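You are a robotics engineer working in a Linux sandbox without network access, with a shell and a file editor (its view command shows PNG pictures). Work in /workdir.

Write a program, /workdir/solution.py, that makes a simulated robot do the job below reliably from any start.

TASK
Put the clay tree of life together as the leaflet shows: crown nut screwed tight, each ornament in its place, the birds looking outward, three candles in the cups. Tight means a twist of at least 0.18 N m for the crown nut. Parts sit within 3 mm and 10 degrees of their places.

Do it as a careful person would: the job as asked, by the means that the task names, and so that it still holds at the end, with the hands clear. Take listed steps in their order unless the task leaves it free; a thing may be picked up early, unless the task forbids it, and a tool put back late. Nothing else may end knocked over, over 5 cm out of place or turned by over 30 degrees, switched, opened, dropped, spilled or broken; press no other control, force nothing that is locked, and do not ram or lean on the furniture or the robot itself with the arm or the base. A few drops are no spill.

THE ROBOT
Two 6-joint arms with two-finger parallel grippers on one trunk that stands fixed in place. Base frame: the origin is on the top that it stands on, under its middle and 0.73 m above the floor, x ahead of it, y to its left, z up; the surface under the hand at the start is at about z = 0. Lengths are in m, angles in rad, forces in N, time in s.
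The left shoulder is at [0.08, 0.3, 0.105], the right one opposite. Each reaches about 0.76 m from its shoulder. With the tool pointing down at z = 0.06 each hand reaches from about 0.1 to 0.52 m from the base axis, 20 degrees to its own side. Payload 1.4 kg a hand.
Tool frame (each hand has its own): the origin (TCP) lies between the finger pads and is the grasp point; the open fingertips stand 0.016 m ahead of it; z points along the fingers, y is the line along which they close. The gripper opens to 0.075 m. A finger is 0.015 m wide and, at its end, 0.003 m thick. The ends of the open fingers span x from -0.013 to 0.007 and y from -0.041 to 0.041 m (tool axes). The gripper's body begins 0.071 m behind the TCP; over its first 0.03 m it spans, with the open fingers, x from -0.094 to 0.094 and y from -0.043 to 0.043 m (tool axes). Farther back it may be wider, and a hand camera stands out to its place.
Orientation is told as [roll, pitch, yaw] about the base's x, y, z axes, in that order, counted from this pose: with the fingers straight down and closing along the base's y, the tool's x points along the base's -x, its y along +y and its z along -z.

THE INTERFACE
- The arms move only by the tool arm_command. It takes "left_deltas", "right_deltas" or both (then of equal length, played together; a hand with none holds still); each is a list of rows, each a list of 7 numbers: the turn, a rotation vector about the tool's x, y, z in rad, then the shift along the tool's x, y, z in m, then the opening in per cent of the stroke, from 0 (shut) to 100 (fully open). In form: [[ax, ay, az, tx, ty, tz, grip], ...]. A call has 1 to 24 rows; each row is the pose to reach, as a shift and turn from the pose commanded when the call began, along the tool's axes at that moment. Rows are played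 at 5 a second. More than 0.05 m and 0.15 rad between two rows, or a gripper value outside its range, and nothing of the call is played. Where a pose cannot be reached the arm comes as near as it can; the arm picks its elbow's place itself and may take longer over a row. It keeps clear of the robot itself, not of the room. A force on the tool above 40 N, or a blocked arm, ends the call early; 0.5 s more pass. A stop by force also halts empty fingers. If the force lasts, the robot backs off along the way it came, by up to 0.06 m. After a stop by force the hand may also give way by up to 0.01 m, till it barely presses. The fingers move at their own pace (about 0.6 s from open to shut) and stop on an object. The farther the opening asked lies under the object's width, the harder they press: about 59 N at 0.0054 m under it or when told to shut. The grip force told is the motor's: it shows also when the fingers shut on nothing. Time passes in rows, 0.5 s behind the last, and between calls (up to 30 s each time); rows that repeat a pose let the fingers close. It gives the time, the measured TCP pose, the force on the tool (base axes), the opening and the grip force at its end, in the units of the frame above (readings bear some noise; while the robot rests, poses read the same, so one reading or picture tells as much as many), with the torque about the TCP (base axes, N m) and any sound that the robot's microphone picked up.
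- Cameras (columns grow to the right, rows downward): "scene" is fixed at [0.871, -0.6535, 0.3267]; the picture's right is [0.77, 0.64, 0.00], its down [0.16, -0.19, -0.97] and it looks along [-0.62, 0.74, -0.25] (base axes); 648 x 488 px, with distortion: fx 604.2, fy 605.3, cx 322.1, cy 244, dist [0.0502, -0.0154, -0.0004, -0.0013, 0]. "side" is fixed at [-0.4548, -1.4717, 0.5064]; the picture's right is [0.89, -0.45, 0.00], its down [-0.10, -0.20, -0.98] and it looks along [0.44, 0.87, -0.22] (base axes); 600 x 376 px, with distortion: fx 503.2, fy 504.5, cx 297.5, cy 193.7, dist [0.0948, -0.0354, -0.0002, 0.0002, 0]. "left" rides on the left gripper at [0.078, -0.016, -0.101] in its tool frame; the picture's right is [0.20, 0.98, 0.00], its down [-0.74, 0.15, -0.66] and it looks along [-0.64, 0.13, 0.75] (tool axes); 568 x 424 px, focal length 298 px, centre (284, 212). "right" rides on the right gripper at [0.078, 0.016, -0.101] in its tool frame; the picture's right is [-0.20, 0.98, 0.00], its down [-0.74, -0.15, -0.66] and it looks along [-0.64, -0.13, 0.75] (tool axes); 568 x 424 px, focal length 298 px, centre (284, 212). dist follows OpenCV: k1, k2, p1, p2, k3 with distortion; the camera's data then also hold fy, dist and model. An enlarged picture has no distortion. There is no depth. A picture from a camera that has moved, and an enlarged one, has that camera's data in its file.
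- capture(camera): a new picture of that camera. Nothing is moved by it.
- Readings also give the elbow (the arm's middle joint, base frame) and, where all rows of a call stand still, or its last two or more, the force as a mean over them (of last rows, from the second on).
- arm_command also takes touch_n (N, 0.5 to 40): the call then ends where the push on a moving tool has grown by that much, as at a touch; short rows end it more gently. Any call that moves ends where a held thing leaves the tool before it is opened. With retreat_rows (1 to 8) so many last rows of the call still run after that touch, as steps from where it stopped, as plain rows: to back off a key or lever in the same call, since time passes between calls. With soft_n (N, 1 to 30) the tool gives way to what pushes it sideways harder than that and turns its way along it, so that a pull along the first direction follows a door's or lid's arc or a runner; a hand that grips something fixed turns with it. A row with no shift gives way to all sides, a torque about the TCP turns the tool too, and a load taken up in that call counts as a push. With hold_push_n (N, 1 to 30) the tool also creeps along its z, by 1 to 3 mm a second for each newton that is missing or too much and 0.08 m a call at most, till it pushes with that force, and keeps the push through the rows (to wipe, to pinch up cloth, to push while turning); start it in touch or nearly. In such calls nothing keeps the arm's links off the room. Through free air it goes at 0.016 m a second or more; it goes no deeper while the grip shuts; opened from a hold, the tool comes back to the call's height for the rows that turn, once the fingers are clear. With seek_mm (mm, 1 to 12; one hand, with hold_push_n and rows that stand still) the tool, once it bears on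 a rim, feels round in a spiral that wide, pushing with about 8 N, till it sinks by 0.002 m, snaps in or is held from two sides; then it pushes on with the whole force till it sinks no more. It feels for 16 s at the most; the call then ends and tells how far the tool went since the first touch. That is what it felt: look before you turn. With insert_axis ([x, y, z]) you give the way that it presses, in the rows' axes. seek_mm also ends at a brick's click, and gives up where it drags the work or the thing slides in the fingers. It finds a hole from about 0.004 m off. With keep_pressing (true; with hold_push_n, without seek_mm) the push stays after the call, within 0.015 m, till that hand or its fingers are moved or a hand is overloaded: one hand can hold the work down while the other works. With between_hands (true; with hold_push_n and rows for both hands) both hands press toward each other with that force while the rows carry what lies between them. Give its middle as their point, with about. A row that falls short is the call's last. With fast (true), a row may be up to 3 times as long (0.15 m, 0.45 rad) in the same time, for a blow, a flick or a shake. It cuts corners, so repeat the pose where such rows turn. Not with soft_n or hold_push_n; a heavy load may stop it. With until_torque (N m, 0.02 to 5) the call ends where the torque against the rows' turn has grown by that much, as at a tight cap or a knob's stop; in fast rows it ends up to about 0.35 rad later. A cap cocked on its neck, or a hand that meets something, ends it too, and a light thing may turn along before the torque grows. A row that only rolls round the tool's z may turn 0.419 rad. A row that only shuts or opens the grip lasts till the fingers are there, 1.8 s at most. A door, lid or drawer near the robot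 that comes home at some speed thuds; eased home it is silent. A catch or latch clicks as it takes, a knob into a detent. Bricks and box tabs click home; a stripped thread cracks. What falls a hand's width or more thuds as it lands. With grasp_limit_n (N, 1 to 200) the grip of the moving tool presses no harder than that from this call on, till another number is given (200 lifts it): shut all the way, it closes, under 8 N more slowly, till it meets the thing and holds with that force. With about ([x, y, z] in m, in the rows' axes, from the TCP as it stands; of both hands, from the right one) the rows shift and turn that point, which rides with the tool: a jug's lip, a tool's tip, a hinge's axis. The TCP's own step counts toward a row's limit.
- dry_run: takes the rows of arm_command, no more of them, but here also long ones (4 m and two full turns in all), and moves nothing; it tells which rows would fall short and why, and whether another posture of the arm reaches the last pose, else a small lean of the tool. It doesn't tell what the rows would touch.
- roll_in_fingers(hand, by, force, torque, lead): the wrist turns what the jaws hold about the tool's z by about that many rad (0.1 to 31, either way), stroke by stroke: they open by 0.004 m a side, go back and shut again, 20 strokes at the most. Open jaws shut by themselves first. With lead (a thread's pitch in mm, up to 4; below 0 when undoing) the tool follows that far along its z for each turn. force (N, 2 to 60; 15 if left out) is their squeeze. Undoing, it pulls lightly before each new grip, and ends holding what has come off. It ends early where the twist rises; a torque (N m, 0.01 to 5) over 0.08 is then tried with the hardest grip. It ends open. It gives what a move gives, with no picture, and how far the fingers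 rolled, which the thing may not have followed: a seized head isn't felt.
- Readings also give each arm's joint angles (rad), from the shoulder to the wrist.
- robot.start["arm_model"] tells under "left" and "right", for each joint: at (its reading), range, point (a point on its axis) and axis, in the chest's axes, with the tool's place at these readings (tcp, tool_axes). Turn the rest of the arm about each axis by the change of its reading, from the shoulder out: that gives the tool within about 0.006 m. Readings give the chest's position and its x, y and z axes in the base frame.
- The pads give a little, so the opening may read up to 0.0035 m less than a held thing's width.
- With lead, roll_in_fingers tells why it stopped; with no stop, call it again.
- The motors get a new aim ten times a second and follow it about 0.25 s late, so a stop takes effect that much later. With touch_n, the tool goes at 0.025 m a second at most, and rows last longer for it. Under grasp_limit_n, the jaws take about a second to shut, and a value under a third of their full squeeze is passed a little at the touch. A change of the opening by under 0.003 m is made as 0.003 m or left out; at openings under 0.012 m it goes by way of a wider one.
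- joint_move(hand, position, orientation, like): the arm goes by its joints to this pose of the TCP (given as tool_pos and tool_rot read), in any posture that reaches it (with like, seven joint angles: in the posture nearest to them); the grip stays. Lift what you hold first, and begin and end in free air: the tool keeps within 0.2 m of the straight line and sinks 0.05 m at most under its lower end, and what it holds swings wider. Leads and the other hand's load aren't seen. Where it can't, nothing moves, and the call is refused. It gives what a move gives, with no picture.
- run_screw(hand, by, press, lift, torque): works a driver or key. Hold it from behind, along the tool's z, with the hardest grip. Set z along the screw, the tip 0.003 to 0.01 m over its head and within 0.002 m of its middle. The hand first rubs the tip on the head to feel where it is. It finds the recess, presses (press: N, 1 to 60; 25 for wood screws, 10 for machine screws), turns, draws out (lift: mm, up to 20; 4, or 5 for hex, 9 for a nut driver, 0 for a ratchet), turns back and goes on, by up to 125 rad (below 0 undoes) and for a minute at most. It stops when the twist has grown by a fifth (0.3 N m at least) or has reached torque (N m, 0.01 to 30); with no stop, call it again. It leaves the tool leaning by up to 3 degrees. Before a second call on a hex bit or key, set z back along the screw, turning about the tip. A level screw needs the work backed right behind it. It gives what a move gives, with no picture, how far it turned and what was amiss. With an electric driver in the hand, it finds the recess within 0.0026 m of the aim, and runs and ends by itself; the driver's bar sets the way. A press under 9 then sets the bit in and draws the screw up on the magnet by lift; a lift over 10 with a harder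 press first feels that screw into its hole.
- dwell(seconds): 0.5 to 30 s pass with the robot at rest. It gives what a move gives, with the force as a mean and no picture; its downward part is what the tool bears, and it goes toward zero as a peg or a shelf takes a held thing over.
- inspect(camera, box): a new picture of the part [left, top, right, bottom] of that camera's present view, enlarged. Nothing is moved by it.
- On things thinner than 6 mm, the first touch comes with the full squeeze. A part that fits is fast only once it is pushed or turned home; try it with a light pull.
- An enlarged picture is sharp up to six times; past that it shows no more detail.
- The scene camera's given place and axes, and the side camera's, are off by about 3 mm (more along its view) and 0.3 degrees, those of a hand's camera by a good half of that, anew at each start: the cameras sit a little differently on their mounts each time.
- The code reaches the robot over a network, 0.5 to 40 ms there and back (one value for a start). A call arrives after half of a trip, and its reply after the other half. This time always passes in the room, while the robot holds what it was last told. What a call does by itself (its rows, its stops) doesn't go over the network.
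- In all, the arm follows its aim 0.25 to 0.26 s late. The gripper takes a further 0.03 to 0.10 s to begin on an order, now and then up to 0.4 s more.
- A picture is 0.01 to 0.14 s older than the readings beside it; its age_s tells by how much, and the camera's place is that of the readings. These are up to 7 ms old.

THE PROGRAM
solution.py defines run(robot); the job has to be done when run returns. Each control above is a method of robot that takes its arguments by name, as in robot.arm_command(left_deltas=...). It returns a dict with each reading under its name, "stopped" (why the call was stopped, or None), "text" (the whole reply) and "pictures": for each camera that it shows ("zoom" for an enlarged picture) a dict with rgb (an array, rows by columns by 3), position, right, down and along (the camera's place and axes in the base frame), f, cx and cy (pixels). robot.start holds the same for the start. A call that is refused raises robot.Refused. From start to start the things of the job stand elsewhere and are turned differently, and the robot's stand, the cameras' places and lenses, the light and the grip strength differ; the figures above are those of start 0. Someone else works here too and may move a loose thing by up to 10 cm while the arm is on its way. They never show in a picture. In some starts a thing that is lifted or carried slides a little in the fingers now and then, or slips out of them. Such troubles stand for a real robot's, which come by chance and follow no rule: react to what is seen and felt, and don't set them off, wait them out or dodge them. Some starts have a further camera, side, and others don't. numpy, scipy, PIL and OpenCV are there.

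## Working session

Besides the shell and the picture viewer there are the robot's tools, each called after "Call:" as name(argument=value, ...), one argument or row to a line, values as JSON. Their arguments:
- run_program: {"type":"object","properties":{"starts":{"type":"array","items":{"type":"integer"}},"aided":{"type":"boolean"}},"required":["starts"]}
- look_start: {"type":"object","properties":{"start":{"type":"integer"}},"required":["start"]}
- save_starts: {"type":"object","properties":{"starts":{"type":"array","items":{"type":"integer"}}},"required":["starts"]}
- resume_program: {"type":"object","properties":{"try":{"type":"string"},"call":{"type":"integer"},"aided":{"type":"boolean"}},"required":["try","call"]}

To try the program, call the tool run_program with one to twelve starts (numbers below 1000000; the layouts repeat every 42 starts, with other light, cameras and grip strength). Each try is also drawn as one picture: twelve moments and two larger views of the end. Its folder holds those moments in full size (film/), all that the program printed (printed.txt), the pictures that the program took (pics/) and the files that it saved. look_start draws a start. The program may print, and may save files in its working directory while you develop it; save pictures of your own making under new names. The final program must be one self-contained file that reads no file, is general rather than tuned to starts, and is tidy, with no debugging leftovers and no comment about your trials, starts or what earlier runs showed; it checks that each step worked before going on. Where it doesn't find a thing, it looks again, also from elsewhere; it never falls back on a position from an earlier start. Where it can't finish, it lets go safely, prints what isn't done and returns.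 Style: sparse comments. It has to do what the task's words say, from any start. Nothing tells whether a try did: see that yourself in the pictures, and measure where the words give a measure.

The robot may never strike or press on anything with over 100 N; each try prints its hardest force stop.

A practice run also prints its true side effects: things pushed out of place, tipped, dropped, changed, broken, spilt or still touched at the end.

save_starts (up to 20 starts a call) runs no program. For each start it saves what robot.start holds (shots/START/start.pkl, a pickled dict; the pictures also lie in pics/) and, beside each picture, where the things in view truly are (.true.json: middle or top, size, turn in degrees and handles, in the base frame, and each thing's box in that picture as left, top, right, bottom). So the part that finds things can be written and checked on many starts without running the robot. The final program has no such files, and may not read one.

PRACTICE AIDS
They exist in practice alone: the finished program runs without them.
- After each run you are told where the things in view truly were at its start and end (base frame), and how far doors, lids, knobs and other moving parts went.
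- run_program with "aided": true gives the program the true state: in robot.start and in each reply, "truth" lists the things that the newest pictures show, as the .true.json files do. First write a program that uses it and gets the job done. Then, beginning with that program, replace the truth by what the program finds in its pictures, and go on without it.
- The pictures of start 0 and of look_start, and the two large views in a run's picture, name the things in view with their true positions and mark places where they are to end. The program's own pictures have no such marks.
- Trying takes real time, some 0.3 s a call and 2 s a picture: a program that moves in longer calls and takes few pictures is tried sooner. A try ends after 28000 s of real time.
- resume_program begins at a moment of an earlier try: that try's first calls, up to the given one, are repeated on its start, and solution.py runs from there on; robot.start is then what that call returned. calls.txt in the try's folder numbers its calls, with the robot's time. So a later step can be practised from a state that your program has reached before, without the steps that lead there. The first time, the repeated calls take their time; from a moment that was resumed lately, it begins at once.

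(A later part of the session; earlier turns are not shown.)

```bash
cd /workdir; cat src/c_vision.py
```

```text
# ---------------------------------------------------------------- pictures

# Typical (red - green, green - blue) of each colour, as shares of the brightest channel.
TINTS = {BLUE: [(-0.1, -0.5), (-0.06, -0.28), (0.1, -0.25)], PINK: [(0.72, -0.28), (0.42, -0.2), (0.75, -0.13)],
         GREEN: [(-0.5, 0.52), (-0.28, 0.3), (-0.22, 0.52)], RED: [(0.73, 0.04), (0.48, 0.03), (0.73, 0.09)],
         ORANGE: [(0.62, 0.25), (0.5, 0.24)], YELLOW: [(0.05, 0.65), (0.02, 0.5), (0.2, 0.52), (0.35, 0.48), (0.48, 0.42)],
         TEAL: [(-0.58, -0.03), (-0.33, 0.0)], PURPLE: [(0.37, -0.54), (0.36, -0.38)],
         WOOD: [(0.32, 0.25), (0.22, 0.29), (0.1, 0.28), (0.25, 0.17)], GREY: [(0, 0), (0.1, 0.1), (-0.12, 0.08), (0.17, 0.03)]}


def tint_table():
    """For each hue and saturation, how far it belongs to each colour."""
    grid = np.stack(np.meshgrid(*[np.linspace(-1, 1, 129)] * 2, indexing="ij"), -1)
    far = np.stack([((grid[..., None, :] - np.array(TINTS[c])) ** 2).sum(-1).min(-1) for c in sorted(TINTS)], -1)
    like = np.exp(-(far - far.min(-1, keepdims=True)) / 0.008)
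    return (like / like.sum(-1, keepdims=True)).astype(np.float32)


def likeness_table():
    """How well one colour may pass for another in shade or glare; the last row is for no colour."""
    table = np.diag(np.arange(METAL + 2) < WOOD).astype(float)
    for a, b, share in ((ORANGE, YELLOW, 0.5), (ORANGE, RED, 0.5), (PINK, RED, 0.5), (GREEN, TEAL, 0.3), (BLUE, PURPLE, 0.3)):
        table[a, b] = table[b, a] = share
    return table


TINT_TABLE, ALIKE = tint_table(), likeness_table()


def tint(rgb):
    scale = 64 / (rgb.max(-1) + 3)
    return tuple(((rgb[..., k] - rgb[..., k + 1]) * scale + 64.5).astype(int) for k in (0, 1))


def membership(rgb, colour):
    """How far pixels (floats) are of this colour, from 0 to 1."""
    a, b = tint(rgb)
    share = TINT_TABLE[a, b, np.minimum(colour, GREY)]
    return np.where(colour == DARK, np.clip((95 - rgb.max(-1)) / 30, 0, 1) * TINT_TABLE[a, b, WOOD:].sum(-1), share)


class View:
    """A picture with its camera. Slack is how far (m) things may show off their true places."""

    def __init__(self, picture):
        self.rgb = np.asarray(picture["rgb"], np.float32)
        axes = np.array([picture[k] for k in ("right", "down", "along")]).T
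        self.pose, self.slack = pose(Rotation.from_matrix(axes).as_matrix(), picture["position"]), 5e-5
        self.f = float(picture["f"])
        self.centre = np.array([picture["cx"], picture["cy"]], float)
        self.size = np.array(self.rgb.shape[1::-1])

    def pixels(self, X):
        """Where points of the camera's frame show."""
        return self.centre + self.f * X[..., :2] / np.maximum(X[..., 2:], 1e-3)

    def project(self, X):
        return self.pixels(apply(inv(self.pose), X))

    def rays(self, uv):
        return np.concatenate([(uv - self.centre) / self.f, np.ones(uv.shape[:-1] + (1,))], -1)

    def direction(self, uv):
        return unit(self.rays(uv) @ self.pose[:3, :3].T)

    def scale(self, X):
        """Pixels to the metre at a point."""
        return self.f / max(apply(inv(self.pose), X)[2], 0.06)

    def holds(self, uv, border=2):
        return ((uv > border) & (uv < self.size - border)).all(-1)

    def sample(self, uv):
        at = (uv - 0.5).astype(np.float32)
        return cv2.remap(self.rgb, at[..., 0], at[..., 1], cv2.INTER_LINEAR, borderMode=cv2.BORDER_REPLICATE)


class Outline:
    """One piece as a camera sees it."""

    def __init__(self, view, piece, T):
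        X = apply(T, piece.points)
        self.colour = piece.colour
        self.whole = X[:, 2].min() > 0.01
        uv = view.pixels(X)
        self.low, self.high = uv.min(0), uv.max(0)
        self.shown = X[:, 2].max() > 0.01 and (self.high > 0).all() and (self.low < view.size).all()
        if self.shown:
            order = cv2.convexHull(uv.astype(np.float32), returnPoints=False)[:, 0]
            self.corners, self.polygon = X[order], uv[order]
            normals = piece.planes[:, :3] @ T[:3, :3].T
            offset = piece.planes[:, 3] - normals @ T[:3, 3]
            nearness = -normals / np.where(offset == 0, 1e-9, offset)[:, None]
            self.front, self.back = nearness[offset > 0].T, nearness[offset <= 0].T
            self.shown = self.front.size > 0

    def samples(self, step):
        edges = np.roll(self.polygon, -1, 0) - self.polygon
        length = np.linalg.norm(edges, axis=1)
        ends = np.cumsum(length)
        at = np.arange(step / 2, ends[-1], step)
        k = np.searchsorted(ends, at)
        part = 1 - (ends[k] - at) / length[k]
        X = self.corners[k] + part[:, None] * (self.corners[(k + 1) % len(ends)] - self.corners[k])
        return X, edges[k, ::-1] * [1, -1] / length[k, None]


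def outlines(view, shape, T):
    T = inv(view.pose) @ T
    return [o for o in (Outline(view, piece, T) for piece in shape) if o.shown]


def first_hit(view, shown, uv):
    """Which of the outlines each pixel shows, or -1."""
    rays = view.rays(uv)
    nearest, who = np.zeros(len(uv)), np.full(len(uv), -1)
    for k, o in enumerate(shown):
        i = np.flatnonzero(((uv >= o.low) & (uv <= o.high)).all(1))
        if len(i):
            w = (rays[i] @ o.front).min(1)
            hit = (w > nearest[i]) & (w > (rays[i] @ o.back).max(1))
            nearest[i[hit]], who[i[hit]] = w[hit], k
    return who


def contour(view, shape, T, others, step):
    """Points of the shape's visible colour borders: place in the camera's frame, outward normal, both colours."""
    own = outlines(view, shape, T)
    parts = [(*o.samples(step), k) for k, o in enumerate(own) if o.whole]
    if not parts:
        return np.zeros((0, 3)), np.zeros((0, 2)), np.zeros(0, int), np.zeros(0, int)
    X, n = np.vstack([p[0] for p in parts]), np.vstack([p[1] for p in parts])
    owner = np.concatenate([np.full(len(p[0]), p[2]) for p in parts])
    keep = view.holds(view.pixels(X), 4)
    X, n, owner = X[keep], n[keep], owner[keep]
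    uv = view.pixels(X)
    shown = own + others
    colours = np.array([o.colour for o in shown] + [-1])
    inner, outer, beyond = first_hit(view, shown, np.vstack([uv - 0.3 * n, uv + 0.7 * n, uv + 3 * n])).reshape(3, -1)
    keep = (inner == owner) & (colours[outer] != colours[owner]) & (colours[beyond] == colours[outer])
    return X[keep], n[keep], colours[owner[keep]], colours[outer[keep]]


def find_borders(view, uv, n, inside, outside, reach):
    """How far along each normal the border truly lies, and how clear it is (0 to 1)."""
    stride = max(1.0, reach / 14)
    half = int(np.ceil(reach / stride)) + 4
    t = np.arange(-half, half + 1) * stride
    rgb = view.sample(uv[:, None] + t[:, None] * n[:, None])
    own = membership(rgb, inside[:, None])
    known = (outside >= 0) & (outside < WOOD) & (inside >= GREY)
    own[known] = 1 - membership(rgb[known], outside[known, None])
    sums = np.cumsum(own, 1)
    drop = (2 * sums[:, 3:-3] - sums[:, :-6] - sums[:, 6:]) / 3
    mids = t[3:-3] + stride / 2
    change = np.linalg.norm(rgb[:, 5:-1] + rgb[:, 4:-2] - rgb[:, 3:-3] - rgb[:, 2:-4], axis=2) / 2
    metal = inside == METAL
    drop[metal] = np.minimum(change[metal] / 60, 0.7) * (reach <= 6)
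    k = np.argmax(drop * (1 - 0.4 * (mids / t[-1]) ** 2), 1)
    rows = np.arange(len(uv))
    at, clear = mids[k], drop[rows, k]
    if stride == 1:
        fine = np.arange(-3.5, 3.6, 0.5)
        rgb = view.sample(uv[:, None] + (at[:, None] + fine)[..., None] * n[:, None])
        slope = ((rgb[:, 2:] - rgb[:, :-2]) ** 2).sum(2) ** 0.5
        j = 1 + np.argmax((slope * np.exp(-(fine[1:-1] / 3) ** 2))[:, 1:-1], 1)
        a, b, c = slope[rows, j - 1], slope[rows, j], slope[rows, j + 1]
        at = at + fine[j + 1] + 0.5 * np.clip((c - a) / np.maximum(4 * b - 2 * a - 2 * c, 1e-6), -1, 1)
    return at, np.clip(clear, 0, 1)


def information(turns, shifts, R=np.eye(3)):
    """Weights of a belief with these spreads (rad, m) along the axes R."""
    W = np.zeros((6, 6))
    W[:3, :3] = R @ np.diag(1 / np.square(np.broadcast_to(turns, 3))) @ R.T
    W[3:, 3:] = R @ np.diag(1 / np.square(np.broadcast_to(shifts, 3))) @ R.T
    return W


class Fit:
    """A shape's pose, refined until its borders lie on those of the pictures.
    Each view may also slip sideways by its slack, and show all borders a little too far out or in."""

    def __init__(self, views, kind, T, belief, others=(), reaches=(4, 2, 1, 0.6), start=None):
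        self.pose, self.slips = T if start is None else start, np.zeros((len(views), 3))
        self.weights, self.score = belief, 0.0
        hidden = [[o for s, P in others for o in outlines(view, s, P)] for view in views]
        prior = block_diag(belief, *(np.diag(1 / np.square([v.slack, v.slack, 1.5e-4])) for v in views))
        for reach in reaches:
            matches = [m for k, view in enumerate(views) for m in self.match(k, view, kind, hidden[k], reach)]
            if not matches:
                return
            for _ in range(4):
                c = apply(self.pose, kind.centre)
                J, r, clear, noise, wide = (np.concatenate(v) for v in zip(*[self.errors(c, *m) for m in matches]))
                w = clear ** 2 * (clear > 0.25) / (1 + (r / wide) ** 2) ** 2 / noise ** 2
                off = np.r_[gap(T, self.pose)[:3], c - apply(T, kind.centre), self.slips.ravel()]
                spread = inv(J.T @ (J * w[:, None]) + prior)
                step = -spread @ (J.T @ (w * r) + prior @ off)
                self.pose, self.slips = nudged(self.pose, step[:6], c), self.slips + step[6:].reshape(-1, 3)
        self.weights = inv(spread[:6, :6])
        self.score = float(np.sum((clear > 0.3) * np.exp(-(r / wide) ** 2)) / (len(r) + 8))

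    def match(self, k, view, kind, hidden, reach):
        scale = view.scale(apply(self.pose, kind.centre))
        X, n, inside, outside = contour(view, kind.shape, self.pose, hidden, np.clip(scale * kind.radius / 30, 2, 6))
        if len(X) < 8:
            return []
        reach = max(reach * MM * scale, 2.5)
        uv = view.pixels(X) + scale * self.slips[k, :2]
        at, clear = find_borders(view, uv, n, inside, outside, reach)
        slip = np.zeros((len(X), self.slips.size))
        slip[:, 3 * k:3 * k + 3] = scale * np.c_[n, np.ones(len(X))]
        return [(view, apply(inv(self.pose) @ view.pose, X), n, slip, (uv * n).sum(1) + at, clear, reach)]

    def errors(self, c, view, local, n, slip, goal, clear, reach):
        P = apply(self.pose, local)
        X = apply(inv(view.pose), P)
        g = np.c_[n, -(n * X[:, :2]).sum(1) / X[:, 2]] * (view.f / X[:, 2:]) @ view.pose[:3, :3].T
        r = (view.pixels(X) * n).sum(1) + slip @ self.slips.ravel() - goal
        one = np.ones(len(r))
        return np.c_[np.cross(P - c, g), g, slip], r, clear, one * max(1.5, reach / 3), one * max(1.5, reach / 2)


# ---------------------------------------------------------------- finding things

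def painted(view, items, shrink, border=0):
    """The colour that each pixel of a shrunk picture from above should have, or -1; items are shapes with poses."""
    canvas = np.full(view.size[::-1] // shrink + 2 * border, -1, np.int16)
    to_camera = inv(view.pose)
    for piece, X in sorted(((p, apply(T, p.points)) for shape, T in items for p in shape), key=lambda p: p[1][:, 2].max()):
        X = apply(to_camera, X)
        if X[:, 2].min() > 0.01:
            corners = cv2.convexHull(np.round((view.pixels(X) / shrink + border - 0.5) * 8).astype(np.int32))
            cv2.fillConvexPoly(canvas, corners, int(piece.colour), shift=3)
    return canvas


def grown(mask, radius):
    return cv2.distanceTransform((~mask).astype(np.uint8), cv2.DIST_L2, 3) <= radius


class Patch:
    """Coloured pixels that hang together in a shrunk picture."""

    def __init__(self, view, shrink, colours, covered, mask):
        self.view, self.shrink, self.colours, self.covered, self.mask = view, shrink, colours, covered, mask
        self.pixels = (np.argwhere(mask)[:, ::-1] + 0.5) * shrink
        self.middle = self.pixels.mean(0)
        self.point = meet([view], [self.middle], 0.018)
        self.area = len(self.pixels) * (shrink / view.scale(self.point)) ** 2

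    def might_be(self, kind):
        share = ALIKE[kind.colour, self.colours[self.mask]].mean()
        return share > 0.25 and 0.18 < self.area / kind.area < 3.5

    def match(self, kind, T, slip=None):
        """How well a kind in this pose covers the patch, and where its middle then shows.
        It is shifted by the slip (m) if one is given, else onto the patch."""
        canvas, middle = painted(self.view, [(kind.shape, T)], self.shrink, 40), apply(T, kind.centre)
        v, u = np.nonzero(canvas >= 0)
        own, u, v = canvas[v, u], u - 40, v - 40
        shift = np.zeros(2) if slip is None else slip * self.view.scale(middle) / self.shrink
        for again in range(3 * (slip is None), -1, -1):
            x, y = u + round(shift[0]), v + round(shift[1])
            i = np.flatnonzero((x >= 0) & (y >= 0) & (x < self.mask.shape[1]) & (y < self.mask.shape[0]))
            inside = self.mask[y[i], x[i]].sum()
            i = i[~self.covered[y[i], x[i]] & (own[i] < WOOD)]
            if again and len(i):
                shift = self.middle / self.shrink - 0.5 - [u[i].mean(), v[i].mean()]
        score = ALIKE[own[i], self.colours[y[i], x[i]]].sum() / max(len(i) + len(self.pixels) - inside, 0.6 * len(u), 1)
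        return score, self.view.project(middle) + shift * self.shrink


def find_patches(view, known, screens, shrink, scale):
    """The patches that neither known things explain nor screens cover, the largest first."""
    size = view.size // shrink
    rgb = view.rgb[shrink // 2::shrink, shrink // 2::shrink][:size[1], :size[0]]
    colours = np.where(rgb.max(-1) > 28, TINT_TABLE[tint(rgb)].argmax(-1), GREY)
    reach, expected = scale * MM / shrink, painted(view, known, shrink)
    covered = grown(painted(view, screens, shrink) >= 0, 2 * reach)
    for colour in range(WOOD):
        covered |= grown(ALIKE[expected, colour] >= 0.5, 7 * reach) & (colours == colour)
    spare = (colours < WOOD) & ~covered
    spare &= grown(~grown(~spare, max(reach, 1)), 2 * reach + 1)
    count, labels = cv2.connectedComponents(grown(spare, 1.5 * reach).astype(np.uint8))
    masks = [spare & (labels == k) for k in range(1, count)]
    found = [Patch(view, shrink, colours, covered, mask) for mask in masks if mask.sum() > 12]
    return sorted((p for p in found if p.area > 1e-4), key=lambda p: -p.area)


def meet(views, pixels, height):
    """The point nearest to the pixels' rays; the height only settles what they leave open."""
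    A, b = 0.01 * np.outer(EZ, EZ), 0.01 * height * EZ
    for view, uv in zip(views, pixels):
        across = np.eye(3) - np.outer(view.direction(uv), view.direction(uv))
        A, b = A + across, b + across @ view.pose[:3, 3]
    return np.linalg.solve(A + 1e-9 * np.eye(3), b)


def recognise(patches, kinds, others):
    """The kind and pose that best explain patches of one thing in one or more views, after their score."""
    views, guesses, best = [p.view for p in patches], [], (0.0, None, None)
    for kind in kinds:
        for rest in kind.attitudes:
            height = apply(rest, kind.centre)[2]
            T = shifted(rest, meet(views, [p.middle for p in patches], height) - height * EZ)
            scores, pixels = zip(*[p.match(kind, T) for p in patches])
            T = shifted(T, meet(views, pixels, height) - apply(T, kind.centre))
            guesses.append((np.mean(scores) + 0.02 * (rest[2, 2] > 0.99), kind, T))
    tried = []
    for _, kind, T in sorted(guesses, key=lambda g: -g[0]):
        if len(tried) < 4 and not any(k is kind and kind.apart(T, other) < 0.5 for k, other in tried):
            tried.append((kind, T))
            belief = information([0.1, 0.1, 0.3], [0.01, 0.01, 0.001 if len(views) == 1 else 0.01])
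            fit = Fit(views, kind, T, belief, others, (12, 8, 5, 3, 2, 1) if kind.radius > 0.05 else (5, 3, 2, 1))
            score = 0.65 * np.mean([p.match(kind, fit.pose, s[:2])[0] for p, s in zip(patches, fit.slips)]) + 0.35 * fit.score
            best = max(best, (score, kind, fit.pose), key=lambda b: b[0])
    return best


def find_board(views, masks, corners, places):
    """Where a pale board with these corners stands; places are tried first, masks tell where the hand shows."""
    share = np.linspace(0.08, 0.92, 7)[:, None, None]
    sides = np.roll(corners, -1, 0) - corners
    rim = (corners + share * sides).reshape(-1, 3)
    outward = np.tile(unit(np.roll(sides, 1, 0)), (len(share), 1))

    def scores(poses, offset):
        total, count = 0.0, 0.3
        X = apply(poses, np.vstack([rim - offset * outward, rim + offset * outward]))
        for view, mask in zip(views, masks):
            local = apply(inv(view.pose), X)
            uv = view.pixels(local)
            at = np.clip(uv, 0, view.size - 1).astype(int)
            seen = view.holds(uv) & (local[..., 2] > 0.1) & (local[..., 2] < 0.7) & ~mask[at[..., 1], at[..., 0]]
            inner, outer = np.split(view.rgb.min(-1)[at[..., 1], at[..., 0]], 2, axis=1)
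            seen = np.logical_and(*np.split(seen, 2, axis=1))
            total, count = total + seen * np.clip(7 * (inner - outer) / (inner + outer + 1), -1, 1), count + seen
        return (total / count).mean(1)

    best = places[np.argmax(scores(places, 0.008))]
    for step, offset in ((0.003, 0.005), (0.001, 0.003)):
        x = np.array(list(itertools.product(range(-4, 5), repeat=3))) * step
        poses = pose(spin(2, 4 * x[:, 2]) @ best[:3, :3], best[:3, 3] + x * [1, 1, 0])
        found = scores(poses, offset)
        best = poses[np.argmax(found)]
    return found.max(), best
```

```bash
cd /workdir; cat src/d_world.py src/e_arm.py
```

```text
# ---------------------------------------------------------------- kinds of things

class Field:
    """Distances from a shape, kept on a grid."""

    def __init__(self, shape, cell):
        points = np.vstack([p.points for p in shape])
        self.cell, self.low = cell, points.min(0) - 12 * cell
        solid = np.zeros(np.ceil(np.ptp(points, axis=0) / cell).astype(int) + 25, bool)
        for piece in shape:
            a = ((piece.points.min(0) - self.low) / cell).astype(int)
            b = ((piece.points.max(0) - self.low) / cell).astype(int) + 2
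            X = np.moveaxis(np.mgrid[a[0]:b[0], a[1]:b[1], a[2]:b[2]], 0, -1) * cell + self.low
            depth = (X @ piece.planes[:, :3].T + piece.planes[:, 3]).max(-1)
            solid[a[0]:b[0], a[1]:b[1], a[2]:b[2]] |= depth < 0.35 * cell
        self.far = (distance_transform_edt(~solid) * cell).astype(np.float32)
        self.skin = np.argwhere(solid & (distance_transform_edt(solid) < 1.5)) * cell + self.low

    def __call__(self, X):
        at = (X - self.low) / self.cell
        inside = np.clip(at, 0, np.array(self.far.shape) - 1)
        i = (inside + 0.5).astype(int)
        return self.far[i[..., 0], i[..., 1], i[..., 2]] + 0.8 * self.cell * np.abs(at - inside).max(-1)


def finger_balls():
    balls = []
    for z, x0, x1, thick in ((14.7, -5.5, 6, 2.6), (11.5, -9, 6.3, 3), (8, -12, 6.5, 3.4), (4, -15, 6.8, 3.8), (-1, -19, 7, 4.4),
                             (-7, -23, 7.5, 5.2), (-14, -29, 8, 6.4), (-22, -35, 8.6, 9), (-31, -44, 9.5, 12), (-42, -70, 11, 18),
                             (-55, -94, 14, 26)):
        for x in np.linspace(x0 + thick / 2, x1 - thick / 2, int((x1 - x0 - thick) / (thick + 2)) + 2):
            balls.append((x, thick / 2, z, thick / 2))
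    return np.array(balls) * MM


FINGER_BALLS = finger_balls()
HAND = {1: finger(1), -1: finger(-1), 0: palm()}


def hand_balls(hand, opening):
    """Balls (x, y, z, radius) in the tool's frame that fill the fingers, the gripper and its camera."""
    s = SIDE[hand]
    body = [(x, y, -88, 19) for x in (-78, -55, -30, -4) for y in (-27, 0, 27)] + [(-44, 0, z, 34) for z in (-120, -150)]
    camera = [(x, -s * x / 5, -112, 9) for x in (5, 20, 35, 50)] + [(80, -s * 16, -108, 20)]
    one = FINGER_BALLS + [0, opening / 2, 0, 0]
    return np.vstack([np.array(camera + body) * MM, one, one * [1, -1, 1, 1]])


def grips(centre, width, tilts, depths, frames=(np.eye(3),), ease=0.0):
    """Ways to hold a place (mm) on a part: tool pose in the part's frame, width, and how awkward each is.
    A tilt above 0 lowers the camera; depth is how far the place lies from the TCP toward the fingertips."""
    found = []
    for frame, tilt, depth in itertools.product(frames, tilts, depths):
        R = frame @ DOWN @ spin(1, -tilt * DEG)
        place = (np.array(centre) - R @ [-2 + depth / 6, 0, depth]) * MM
        found.append((pose(R, place), width * MM, ease + abs(tilt - 15) / 90 + (depth - min(depths)) / 20))
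    return found


class Kind:
    """A sort of thing. Copies are its turns about z that look alike; rests and leans are the tilts (degrees) at which
    it may lie, leans only by chance; shank is the length (mm) that goes into its host."""

    def __init__(self, name, shape, colour=None, cell=1.0, copies=1, holds=(), rests=(0,), leans=(), shank=0.0, squeeze=25):
        self.name, self.shape, self.colour = name, shape, colour
        self.shank, self.squeeze = shank * MM, squeeze
        self.points = np.vstack([p.points for p in shape])
        self.centre = (self.points.min(0) + self.points.max(0)) / 2
        self.radius = float(np.linalg.norm(self.points - self.centre, axis=1).max())
        self.field = Field(shape, cell * MM)
        skin = self.field.skin
        self.area = 0.27 * len(skin) * (cell * MM) ** 2
        self.balls = skin[np.unique((skin / (3.5 * cell * MM + 0.002)).round(), axis=0, return_index=True)[1]]
        self.round = copies > 2
        self.copies = pose(spin(2, np.arange(copies) * 2 * np.pi / copies))
        self.rests = [self.resting(spin(0, tilt * DEG)) for tilt in rests]
        self.attitudes = [self.resting(spin(2, yaw * DEG) @ spin(0, tilt * DEG)) for tilt in (*rests, *leans)
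                          for yaw in range(0, 360 if tilt % 180 else 360 // copies, 15)]
        holds = [h for h in holds if self.closes(*h[:2])]
        self.grasps, self.widths, self.awkward = (np.array([h[i] for h in holds]) for i in range(3))

    def closes(self, G, width):
        balls = hand_balls("left", width + 4 * MM)
        return (self.field(apply(G, balls[:, :3])) - balls[:, 3]).min() > 0

    def resting(self, R):
        """The pose in which it stands turned by R on the table, its middle over the origin."""
        middle = R @ self.centre
        return pose(R, [-middle[0], -middle[1], -(self.points @ R[2]).min()])

    def apart(self, A, B):
        """The angle between two attitudes, as far as they can be told apart."""
        if self.round:
            return angle(A[:3, 2], B[:3, 2])
        return min(norm(gap(A @ copy, B)[:3]) for copy in self.copies)

    def settled(self, T):
        """A measured pose made level and set on the table, where it nearly is so."""
        up, middle = T[2, :3], apply(T, self.centre)
        for rest in self.rests:
            true = rest[2, :3]
            if self.round:
                true = spin(2, np.arctan2(up[1], up[0]) - np.arctan2(true[1], true[0])) @ true
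            if angle(true, up) < 0.22:
                T = nudged(T, np.r_[turn_of(swing(T[:3, :3] @ true, EZ)), 0, 0, 0], middle)
        low = apply(T, self.points)[:, 2].min()
        return shifted(T, -low * EZ) if low < 0.004 else T


def make_kinds():
    steep, any_way = range(-60, 61, 10), [*range(-60, 61, 10), -135, -120, -105, -90, -75, 75, 90, 105, 120, 135]
    both = [spin(2, 0.0), spin(2, np.pi)]

    def across(slope):
        return [spin(1, -slope * DEG) @ spin(2, a) for a in (np.pi / 2, -np.pi / 2)]

    flat = [s * t for s in (-1, 1) for t in (50, 60, 70, 80, 90, 100)]
    perch = (grips((2, 0, 28.5), 14, range(-120, 121, 15), (3, 9), both)
             + grips((-16, 0, 37), 8.6, flat, (8, 11, 13), across(44), 0.2)
             + grips((2.5, 0, 26), 24.5, flat, (8, 11, 13), across(20), 0.6))
    ornament = dict(copies=24, shank=15)
    kinds = [
        Kind("foot", foot(), BLUE, 2, 2, holds=grips((0, 0, 112), 5.6, range(-90, 91, 10), (2,))
             + grips((0, 0, 112), 9, range(-90, 91, 10), (2,), [spin(2, np.pi / 2)]), squeeze=200),
        Kind("long bough", long_bough(), BLUE, 1.5, 2, leans=(90,), squeeze=200,
             holds=grips((48, 0, 31), 7, steep, (4,)) + grips((-48, 0, 31), 7, steep, (4,), ease=0.4)),
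        Kind("short bough", short_bough(), BLUE, 1, 2, leans=(90,), holds=grips((0, 0, 14), 33.2, steep, (5, 9)), squeeze=40),
        Kind("bead", bead(), ORANGE, copies=24, holds=grips((0, 0, 21), 34, any_way, (2, 8)), rests=(0, 90)),
        Kind("crown nut", nut(), YELLOW, copies=24, holds=grips((0, 0, 25), 30, any_way, (2, 8)), rests=(0, 90, 180), shank=10),
        Kind("candle", candle(), PURPLE, copies=24, rests=(0, 90), shank=16,
             holds=grips((0, 0, 46), 18, any_way, (3, 8, 11)) + grips((0, 0, 34), 18, steep, (3, 8, 11), ease=0.1)),
        Kind("pomegranate", pomegranate(), RED, holds=grips((0, 0, 26.6), 28, any_way, (3, 8)), rests=(0, 68), leans=(95, 146), **ornament),
        Kind("cactus", cactus(), GREEN, holds=grips((0, 0, 33), 24.5, any_way, (3, 8)), rests=(0, 91), leans=(128,), **ornament)]
    for name, colour in (("pink flower", PINK), ("orange flower", ORANGE)):
        kinds.append(Kind(name, flower(colour), colour, holds=grips((0, 0, 26.7), 29.5, any_way, (3, 8)),
                          rests=(0, 59, 93, 180), leans=(160,), **ornament))
    for name, colour in (("teal bird", TEAL), ("yellow bird", YELLOW)):
        kinds.append(Kind(name, bird(colour), colour, holds=perch, rests=(90, -90), leans=(0, 65, -65, 115, -115), shank=15))
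    kinds += [Kind("leaflet", leaflet(), cell=4), Kind("pin rack", rack(60, 115), cell=2), Kind("candle rack", rack(30, 85), cell=2),
              Kind("arm mount", arm_mount(), cell=3), Kind("pole", pole(), cell=4)]
    return {kind.name: kind for kind in kinds}


class Thing:
    """A thing on the table or on its host; one that was seen only once keeps that patch."""

    def __init__(self, kind, T=np.eye(4), glimpse=None):
        self.kind, self.pose, self.glimpse = kind, T, glimpse
        self.host = None

    @property
    def points(self):
        return apply(self.pose, self.kind.points)

    @property
    def centre(self):
        return apply(self.pose, self.kind.centre)

    def carried_by(self, other):
        return self is other or (self.host is not None and self.host.carried_by(other))


def distances(things, X, radii):
    """How far each set of balls (X: sets, balls, 3) stays from the things; no more than 0.04 m is told."""
    flat = X.reshape(-1, 3)
    radii = np.broadcast_to(radii, X.shape[:-1]).ravel()
    least = np.full(len(flat), 0.04)
    low, high = (flat - radii[:, None] - 0.04).T.copy(), (flat + radii[:, None] + 0.04).T.copy()
    for thing in things:
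        a, b = thing.points.min(0), thing.points.max(0)
        i = np.flatnonzero((low[2] < b[2]) & (low[1] < b[1]) & (high[1] > a[1]) & (low[0] < b[0]) & (high[0] > a[0]))
        if len(i):
            least[i] = np.minimum(least[i], thing.kind.field(apply(inv(thing.pose), flat[i])) - radii[i])
    return least.reshape(X.shape[:-1]).min(-1)


LINK_RADII = np.array([40, 40, 48, 44, 36, 34, 34, 34, 42, 40, 38, 36]) * MM


def link_balls(points, axes):
    """Middles of the balls that fill upper arm, forearm and wrist, from the joints' points and axes."""
    def between(a, b, shares):
        return a[..., None, :] + np.array(shares)[:, None] * (b - a)[..., None, :]
    shoulder, elbow, knuckle, wrist = (points[..., j, :] for j in (1, 2, 3, 4))
    crook = elbow + 0.06 * np.cross(unit(knuckle - elbow), axes[..., 2, :])
    return np.concatenate([between(shoulder, elbow, (0.55, 0.77, 1)), between(crook, knuckle, np.linspace(0, 1, 6)),
                           between(knuckle, wrist, (0.5, 1)), (wrist + 0.044 * axes[..., 4, :])[..., None, :]], -2)


# ---------------------------------------------------------------- arms

STROKE = 0.075
FRICTION_LAG = np.array([0.7, 3.0, 2.5, 7.0, 6.5, 6.5]) * 1e-3
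# What the readings hide: joint offsets, sag per N m, turn and shift of the camera, turn and shift of the base.
FLAWS = np.r_[np.zeros(7), 1.1e-3, 1.1e-3, [0.012] * 3, np.zeros(12)]
FLAW_SPREAD = np.r_[[0.015] * 3, [0.05] * 3, 1e-5, 4e-4, 4e-4, [4e-3] * 3, [3e-3] * 3, [1.5e-3] * 3, [0.01] * 3, [8e-3] * 3]


def gravity_torques(hand, q):
    T, points, axes = chain(hand, q)
    masses = [(1, 1.4, (points[..., 1, :] + points[..., 2, :]) / 2), (2, 1.0, (points[..., 2, :] + points[..., 3, :]) / 2),
              (3, 0.8, (points[..., 3, :] + points[..., 4, :]) / 2), (5, 0.78, (T @ [-0.033, 0, -0.101, 1])[..., :3])]
    torques = np.zeros(np.shape(q))
    for last, mass, at in masses:
        lever = at[..., None, :] - points
        torques += (np.arange(6) <= last) * 9.81 * mass * (lever[..., 0] * axes[..., 1] - lever[..., 1] * axes[..., 0])
    return torques


class Arm:
    """One arm, moved and read in true joints and poses."""

    def __init__(self, robot, hand):
        self.robot, self.hand = robot, hand
        self.side = SIDE[hand]
        self.home = np.array([0.35 * self.side, -0.3, 1.5, 1.2, 0, 0])
        self.grip = STROKE
        self.bias, self.sense = np.zeros(6), np.zeros(6)
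        self.reply = self.read(robot.start)
        self.aim = forward(hand, self.reading)
        self.wide = View(robot.capture(camera=hand)["pictures"][hand])
        self.told_lens = inv(self.aim) @ self.wide.pose
        self.screen = painted(self.wide, self.fingers(self.aim), 1) >= 0
        self.window = ~grown(np.pad(self.screen[1:-1, 1:-1], 1, constant_values=True), 26)
        self.sightings = []
        self.assume(FLAWS)

    def assume(self, flaws):
        self.flaws = flaws
        self.lens = nudged(np.eye(4), flaws[12:18]) @ self.told_lens
        self.base = nudged(np.eye(4), flaws[18:], BASE[self.hand])

    def read(self, reply):
        R = Rotation.from_euler("xyz", reply[self.hand + "_tool_rot"]).as_matrix() @ DOWN
        self.reading = inverse(self.hand, pose(R, reply[self.hand + "_tool_pos"]))[0]
        self.opening = reply[self.hand + "_grip_width"]
        return reply

    def hidden(self, q):
        return self.flaws[:6] + self.flaws[6:12] * gravity_torques(self.hand, q)

    @property
    def q(self):
        return self.reading + self.hidden(self.reading)

    @property
    def tool(self):
        return self.forward(self.q)

    def forward(self, q):
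        return self.base @ forward(self.hand, q)

    def solve(self, T):
        q, room = inverse(self.hand, inv(self.base) @ T)
        told = q - self.flaws[:6]
        return q, np.minimum(room, np.minimum(told - JOINT_LOW, JOINT_HIGH - told).min(-1))

    def balls(self, q, opening):
        """Middles and radii of the balls that fill links and hand, with a margin for all but the fingers."""
        T, points, axes = chain(self.hand, q)
        hand = hand_balls(self.hand, opening)
        X = np.concatenate([link_balls(points, axes), apply(T, hand[:, :3])], -2)
        return apply(self.base, X), np.r_[LINK_RADII + 0.008, hand[:, 3] + np.clip(hand[:, 3] - 0.005, 0, 0.005)]

    def fingers(self, tool=None):
        tool = self.tool if tool is None else tool
        return [(shape, tool @ pose(None, [0, side * self.opening / 2, 0])) for side, shape in HAND.items()]

    def look(self, around=None, margin=0.0):
        """A picture, enlarged on the given points if there are any."""
        if around is None:
            view = View(self.robot.capture(camera=self.hand)["pictures"][self.hand])
        else:
            X, size = np.maximum(apply(inv(self.tool @ self.lens), around), [-9, -9, 0.03]), self.wide.size
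            uv = np.clip(self.wide.pixels(X), 0, size)
            share = np.clip(((np.ptp(uv, axis=0) + 2 * margin * self.wide.f / X[:, 2].mean()) / size).max(), 1 / 6, 1)
            low = np.clip((uv.min(0) + uv.max(0) - share * size) / 2, 0, (1 - share) * size)
            box = [int(v) for v in np.r_[low, low + share * size]]
            view = View(self.robot.inspect(camera=self.hand, box=box)["pictures"]["zoom"])
        self.reading = inverse(self.hand, view.pose @ inv(self.told_lens))[0]
        view.pose = self.camera(self.reading)
        return view

    def camera(self, reading):
        return self.forward(reading + self.hidden(reading)) @ self.lens

    def has_in_view(self, cameras, X):
        """Which points each camera pose shows from near by, clear of the open hand and of the picture's edges."""
        local = apply(inv(cameras), X)
        at = np.clip(self.wide.pixels(local), 0, self.wide.size - 1).astype(int)
        return self.window[at[..., 1], at[..., 0]] & (local[..., 2] > 0.1) & (np.linalg.norm(local, axis=-1) < 0.58)

    def jump(self, q):
        """Goes to a posture by the robot's own path, which also sets the command anew."""
        told = q - self.hidden(q)
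        self.sense = np.sign(told - self.reading)
        self.aim = forward(self.hand, told)
        angles = Rotation.from_matrix(self.aim[:3, :3] @ DOWN).as_euler("xyz")
        self.read(self.robot.joint_move(hand=self.hand, position=self.aim[:3, 3].tolist(), orientation=angles.tolist(),
                                        like=joints_to_reading(self.hand, told)))
        self.bias = np.zeros(6)

    def send(self, aims, **options):
        """Plays commanded tool poses; tells whether they ran to their end."""
        for first in range(0, len(aims), 24):
            part = aims[first:first + 24]
            rows = [[*turn_of(D[:3, :3]).tolist(), *D[:3, 3].tolist(), float(np.clip(100 * self.grip / STROKE, 0, 100))]
                    for D in inv(self.aim) @ np.array(part)]
            self.reply = self.read(self.robot.arm_command(**{self.hand + "_deltas": rows}, **options))
            self.aim = part[-1]
            if self.reply["stopped"]:
                self.aim = forward(self.hand, self.reading + self.bias)
                return False
        return True

    def follow(self, postures, pace=1.0, rest=1, free=True, **options):
        """Goes through postures, ahead of the joints' friction. Only a move that ends in free air shows the sag."""
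        corners = np.vstack([self.q, postures])
        path = np.vstack([np.linspace(a, b, int(np.abs(b - a).max() / 0.02) + 1, endpoint=False)
                          for a, b in zip(corners, corners[1:])] + [corners[-1]])
        T = forward(self.hand, path)
        turns = Rotation.from_matrix(T[1:, :3, :3] @ np.swapaxes(T[:-1, :3, :3], 1, 2)).magnitude()
        effort = np.max([np.linalg.norm(np.diff(T[:, :3, 3], axis=0), axis=1) / 0.042, turns / 0.118,
                         np.abs(np.diff(path, axis=0)).max(1) / 0.16], 0)
        done = np.r_[0, np.cumsum(effort / pace + 1e-9)]
        for count in itertools.count(1):
            steps = np.minimum(1, np.minimum(np.arange(1, count + 1) * 0.6, np.arange(count, 0, -1) * 0.4))
            if steps.sum() >= done[-1]:
                break
        rows = np.array([np.interp(np.cumsum(steps) / steps.sum() * done[-1], done, joint) for joint in path.T]).T
        rows -= self.hidden(rows - self.flaws[:6])
        aims, anchor = [], self.reading
        for q in rows:
            moved = ((q - anchor) * self.sense > 0) | (np.abs(q - anchor) > 0.3 * FRICTION_LAG)
            self.sense, anchor = np.where(moved, np.sign(q - anchor), self.sense), np.where(moved, q, anchor)
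            aims.append(forward(self.hand, np.clip(anchor + self.bias + FRICTION_LAG * self.sense, JOINT_LOW, JOINT_HIGH)))
        whole = self.send(aims + aims[-1:] * rest, **options)
        if whole and free:
            self.bias += 0.7 * np.clip(anchor - self.reading, -0.05, 0.05)
        return whole

    def line(self, T, pace=0.5, about=None, **options):
        """Goes straight to a tool pose; about is a point of the tool that is to move straight."""
        start, about = self.tool, np.zeros(3) if about is None else about
        x = np.r_[gap(start, T)[:3], apply(T, about) - apply(start, about)]
        count = int(max(norm(x[:3]) / 0.05, norm(x[3:]) / 0.008)) + 1
        poses = np.array([nudged(start, x * k / count, apply(start, about)) for k in range(1, count + 1)])
        return self.follow(np.clip(self.solve(poses)[0], JOINT_LOW, JOINT_HIGH), pace, **options)

    def settle(self, T, tolerance, about=None, tries=3):
        about = np.zeros(3) if about is None else about
        for _ in range(tries):
            if norm(apply(T, about) - apply(self.tool, about)) < tolerance and norm(gap(self.tool, T)[:3]) < 0.03:
                return
            self.line(T, 0.4, about)

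    def jaws(self, opening, squeeze=None, rows=1):
        self.grip = min(opening, STROKE)
        self.send([self.aim] * rows, **({} if squeeze is None else {"grasp_limit_n": squeeze}))


def calibrate(arm, foot, movable):
    """Finds the arm's flaws from its sightings (joint readings, the foot's pose in the camera's frame, weights, and where
    the foot stood, None if where it is now). Returns the foot's pose, which may shift only if it is movable."""
    readings, seen, weights, stood = zip(*arm.sightings)
    readings, middle = np.array(readings), pose(None, foot.kind.centre)
    torques, seen = gravity_torques(arm.hand, readings), np.array(seen) @ middle
    whitening = np.swapaxes(np.linalg.cholesky(inv(inv(weights) + inv(information(2.5e-3, 6e-4)))), 1, 2)
    spread = np.r_[FLAW_SPREAD, np.array([0.3, 0.05, 0.05]) * (1 if movable else 1e-4)]

    def placed(x):
        return nudged(foot.pose, np.r_[0, 0, x[24:], 0])

    def misses(y):
        x = y * spread
        arm.assume(FLAWS + x[:24])
        found = arm.forward(readings + arm.flaws[:6] + arm.flaws[6:12] * torques) @ arm.lens @ seen
        true = np.array([placed(x) if T is None else T for T in stood]) @ middle
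        off = np.c_[Rotation.from_matrix((found @ inv(true))[:, :3, :3]).as_rotvec(), (found - true)[:, :3, 3]]
        off = (whitening @ off[..., None])[..., 0]
        return np.r_[(off / (1 + (off ** 2).sum(1, keepdims=True) / 40) ** 0.25).ravel(), y]

    y = least_squares(misses, np.r_[(arm.flaws - FLAWS) / FLAW_SPREAD, 0, 0, 0], max_nfev=15).x
    misses(y)
    return placed(y * spread)
```

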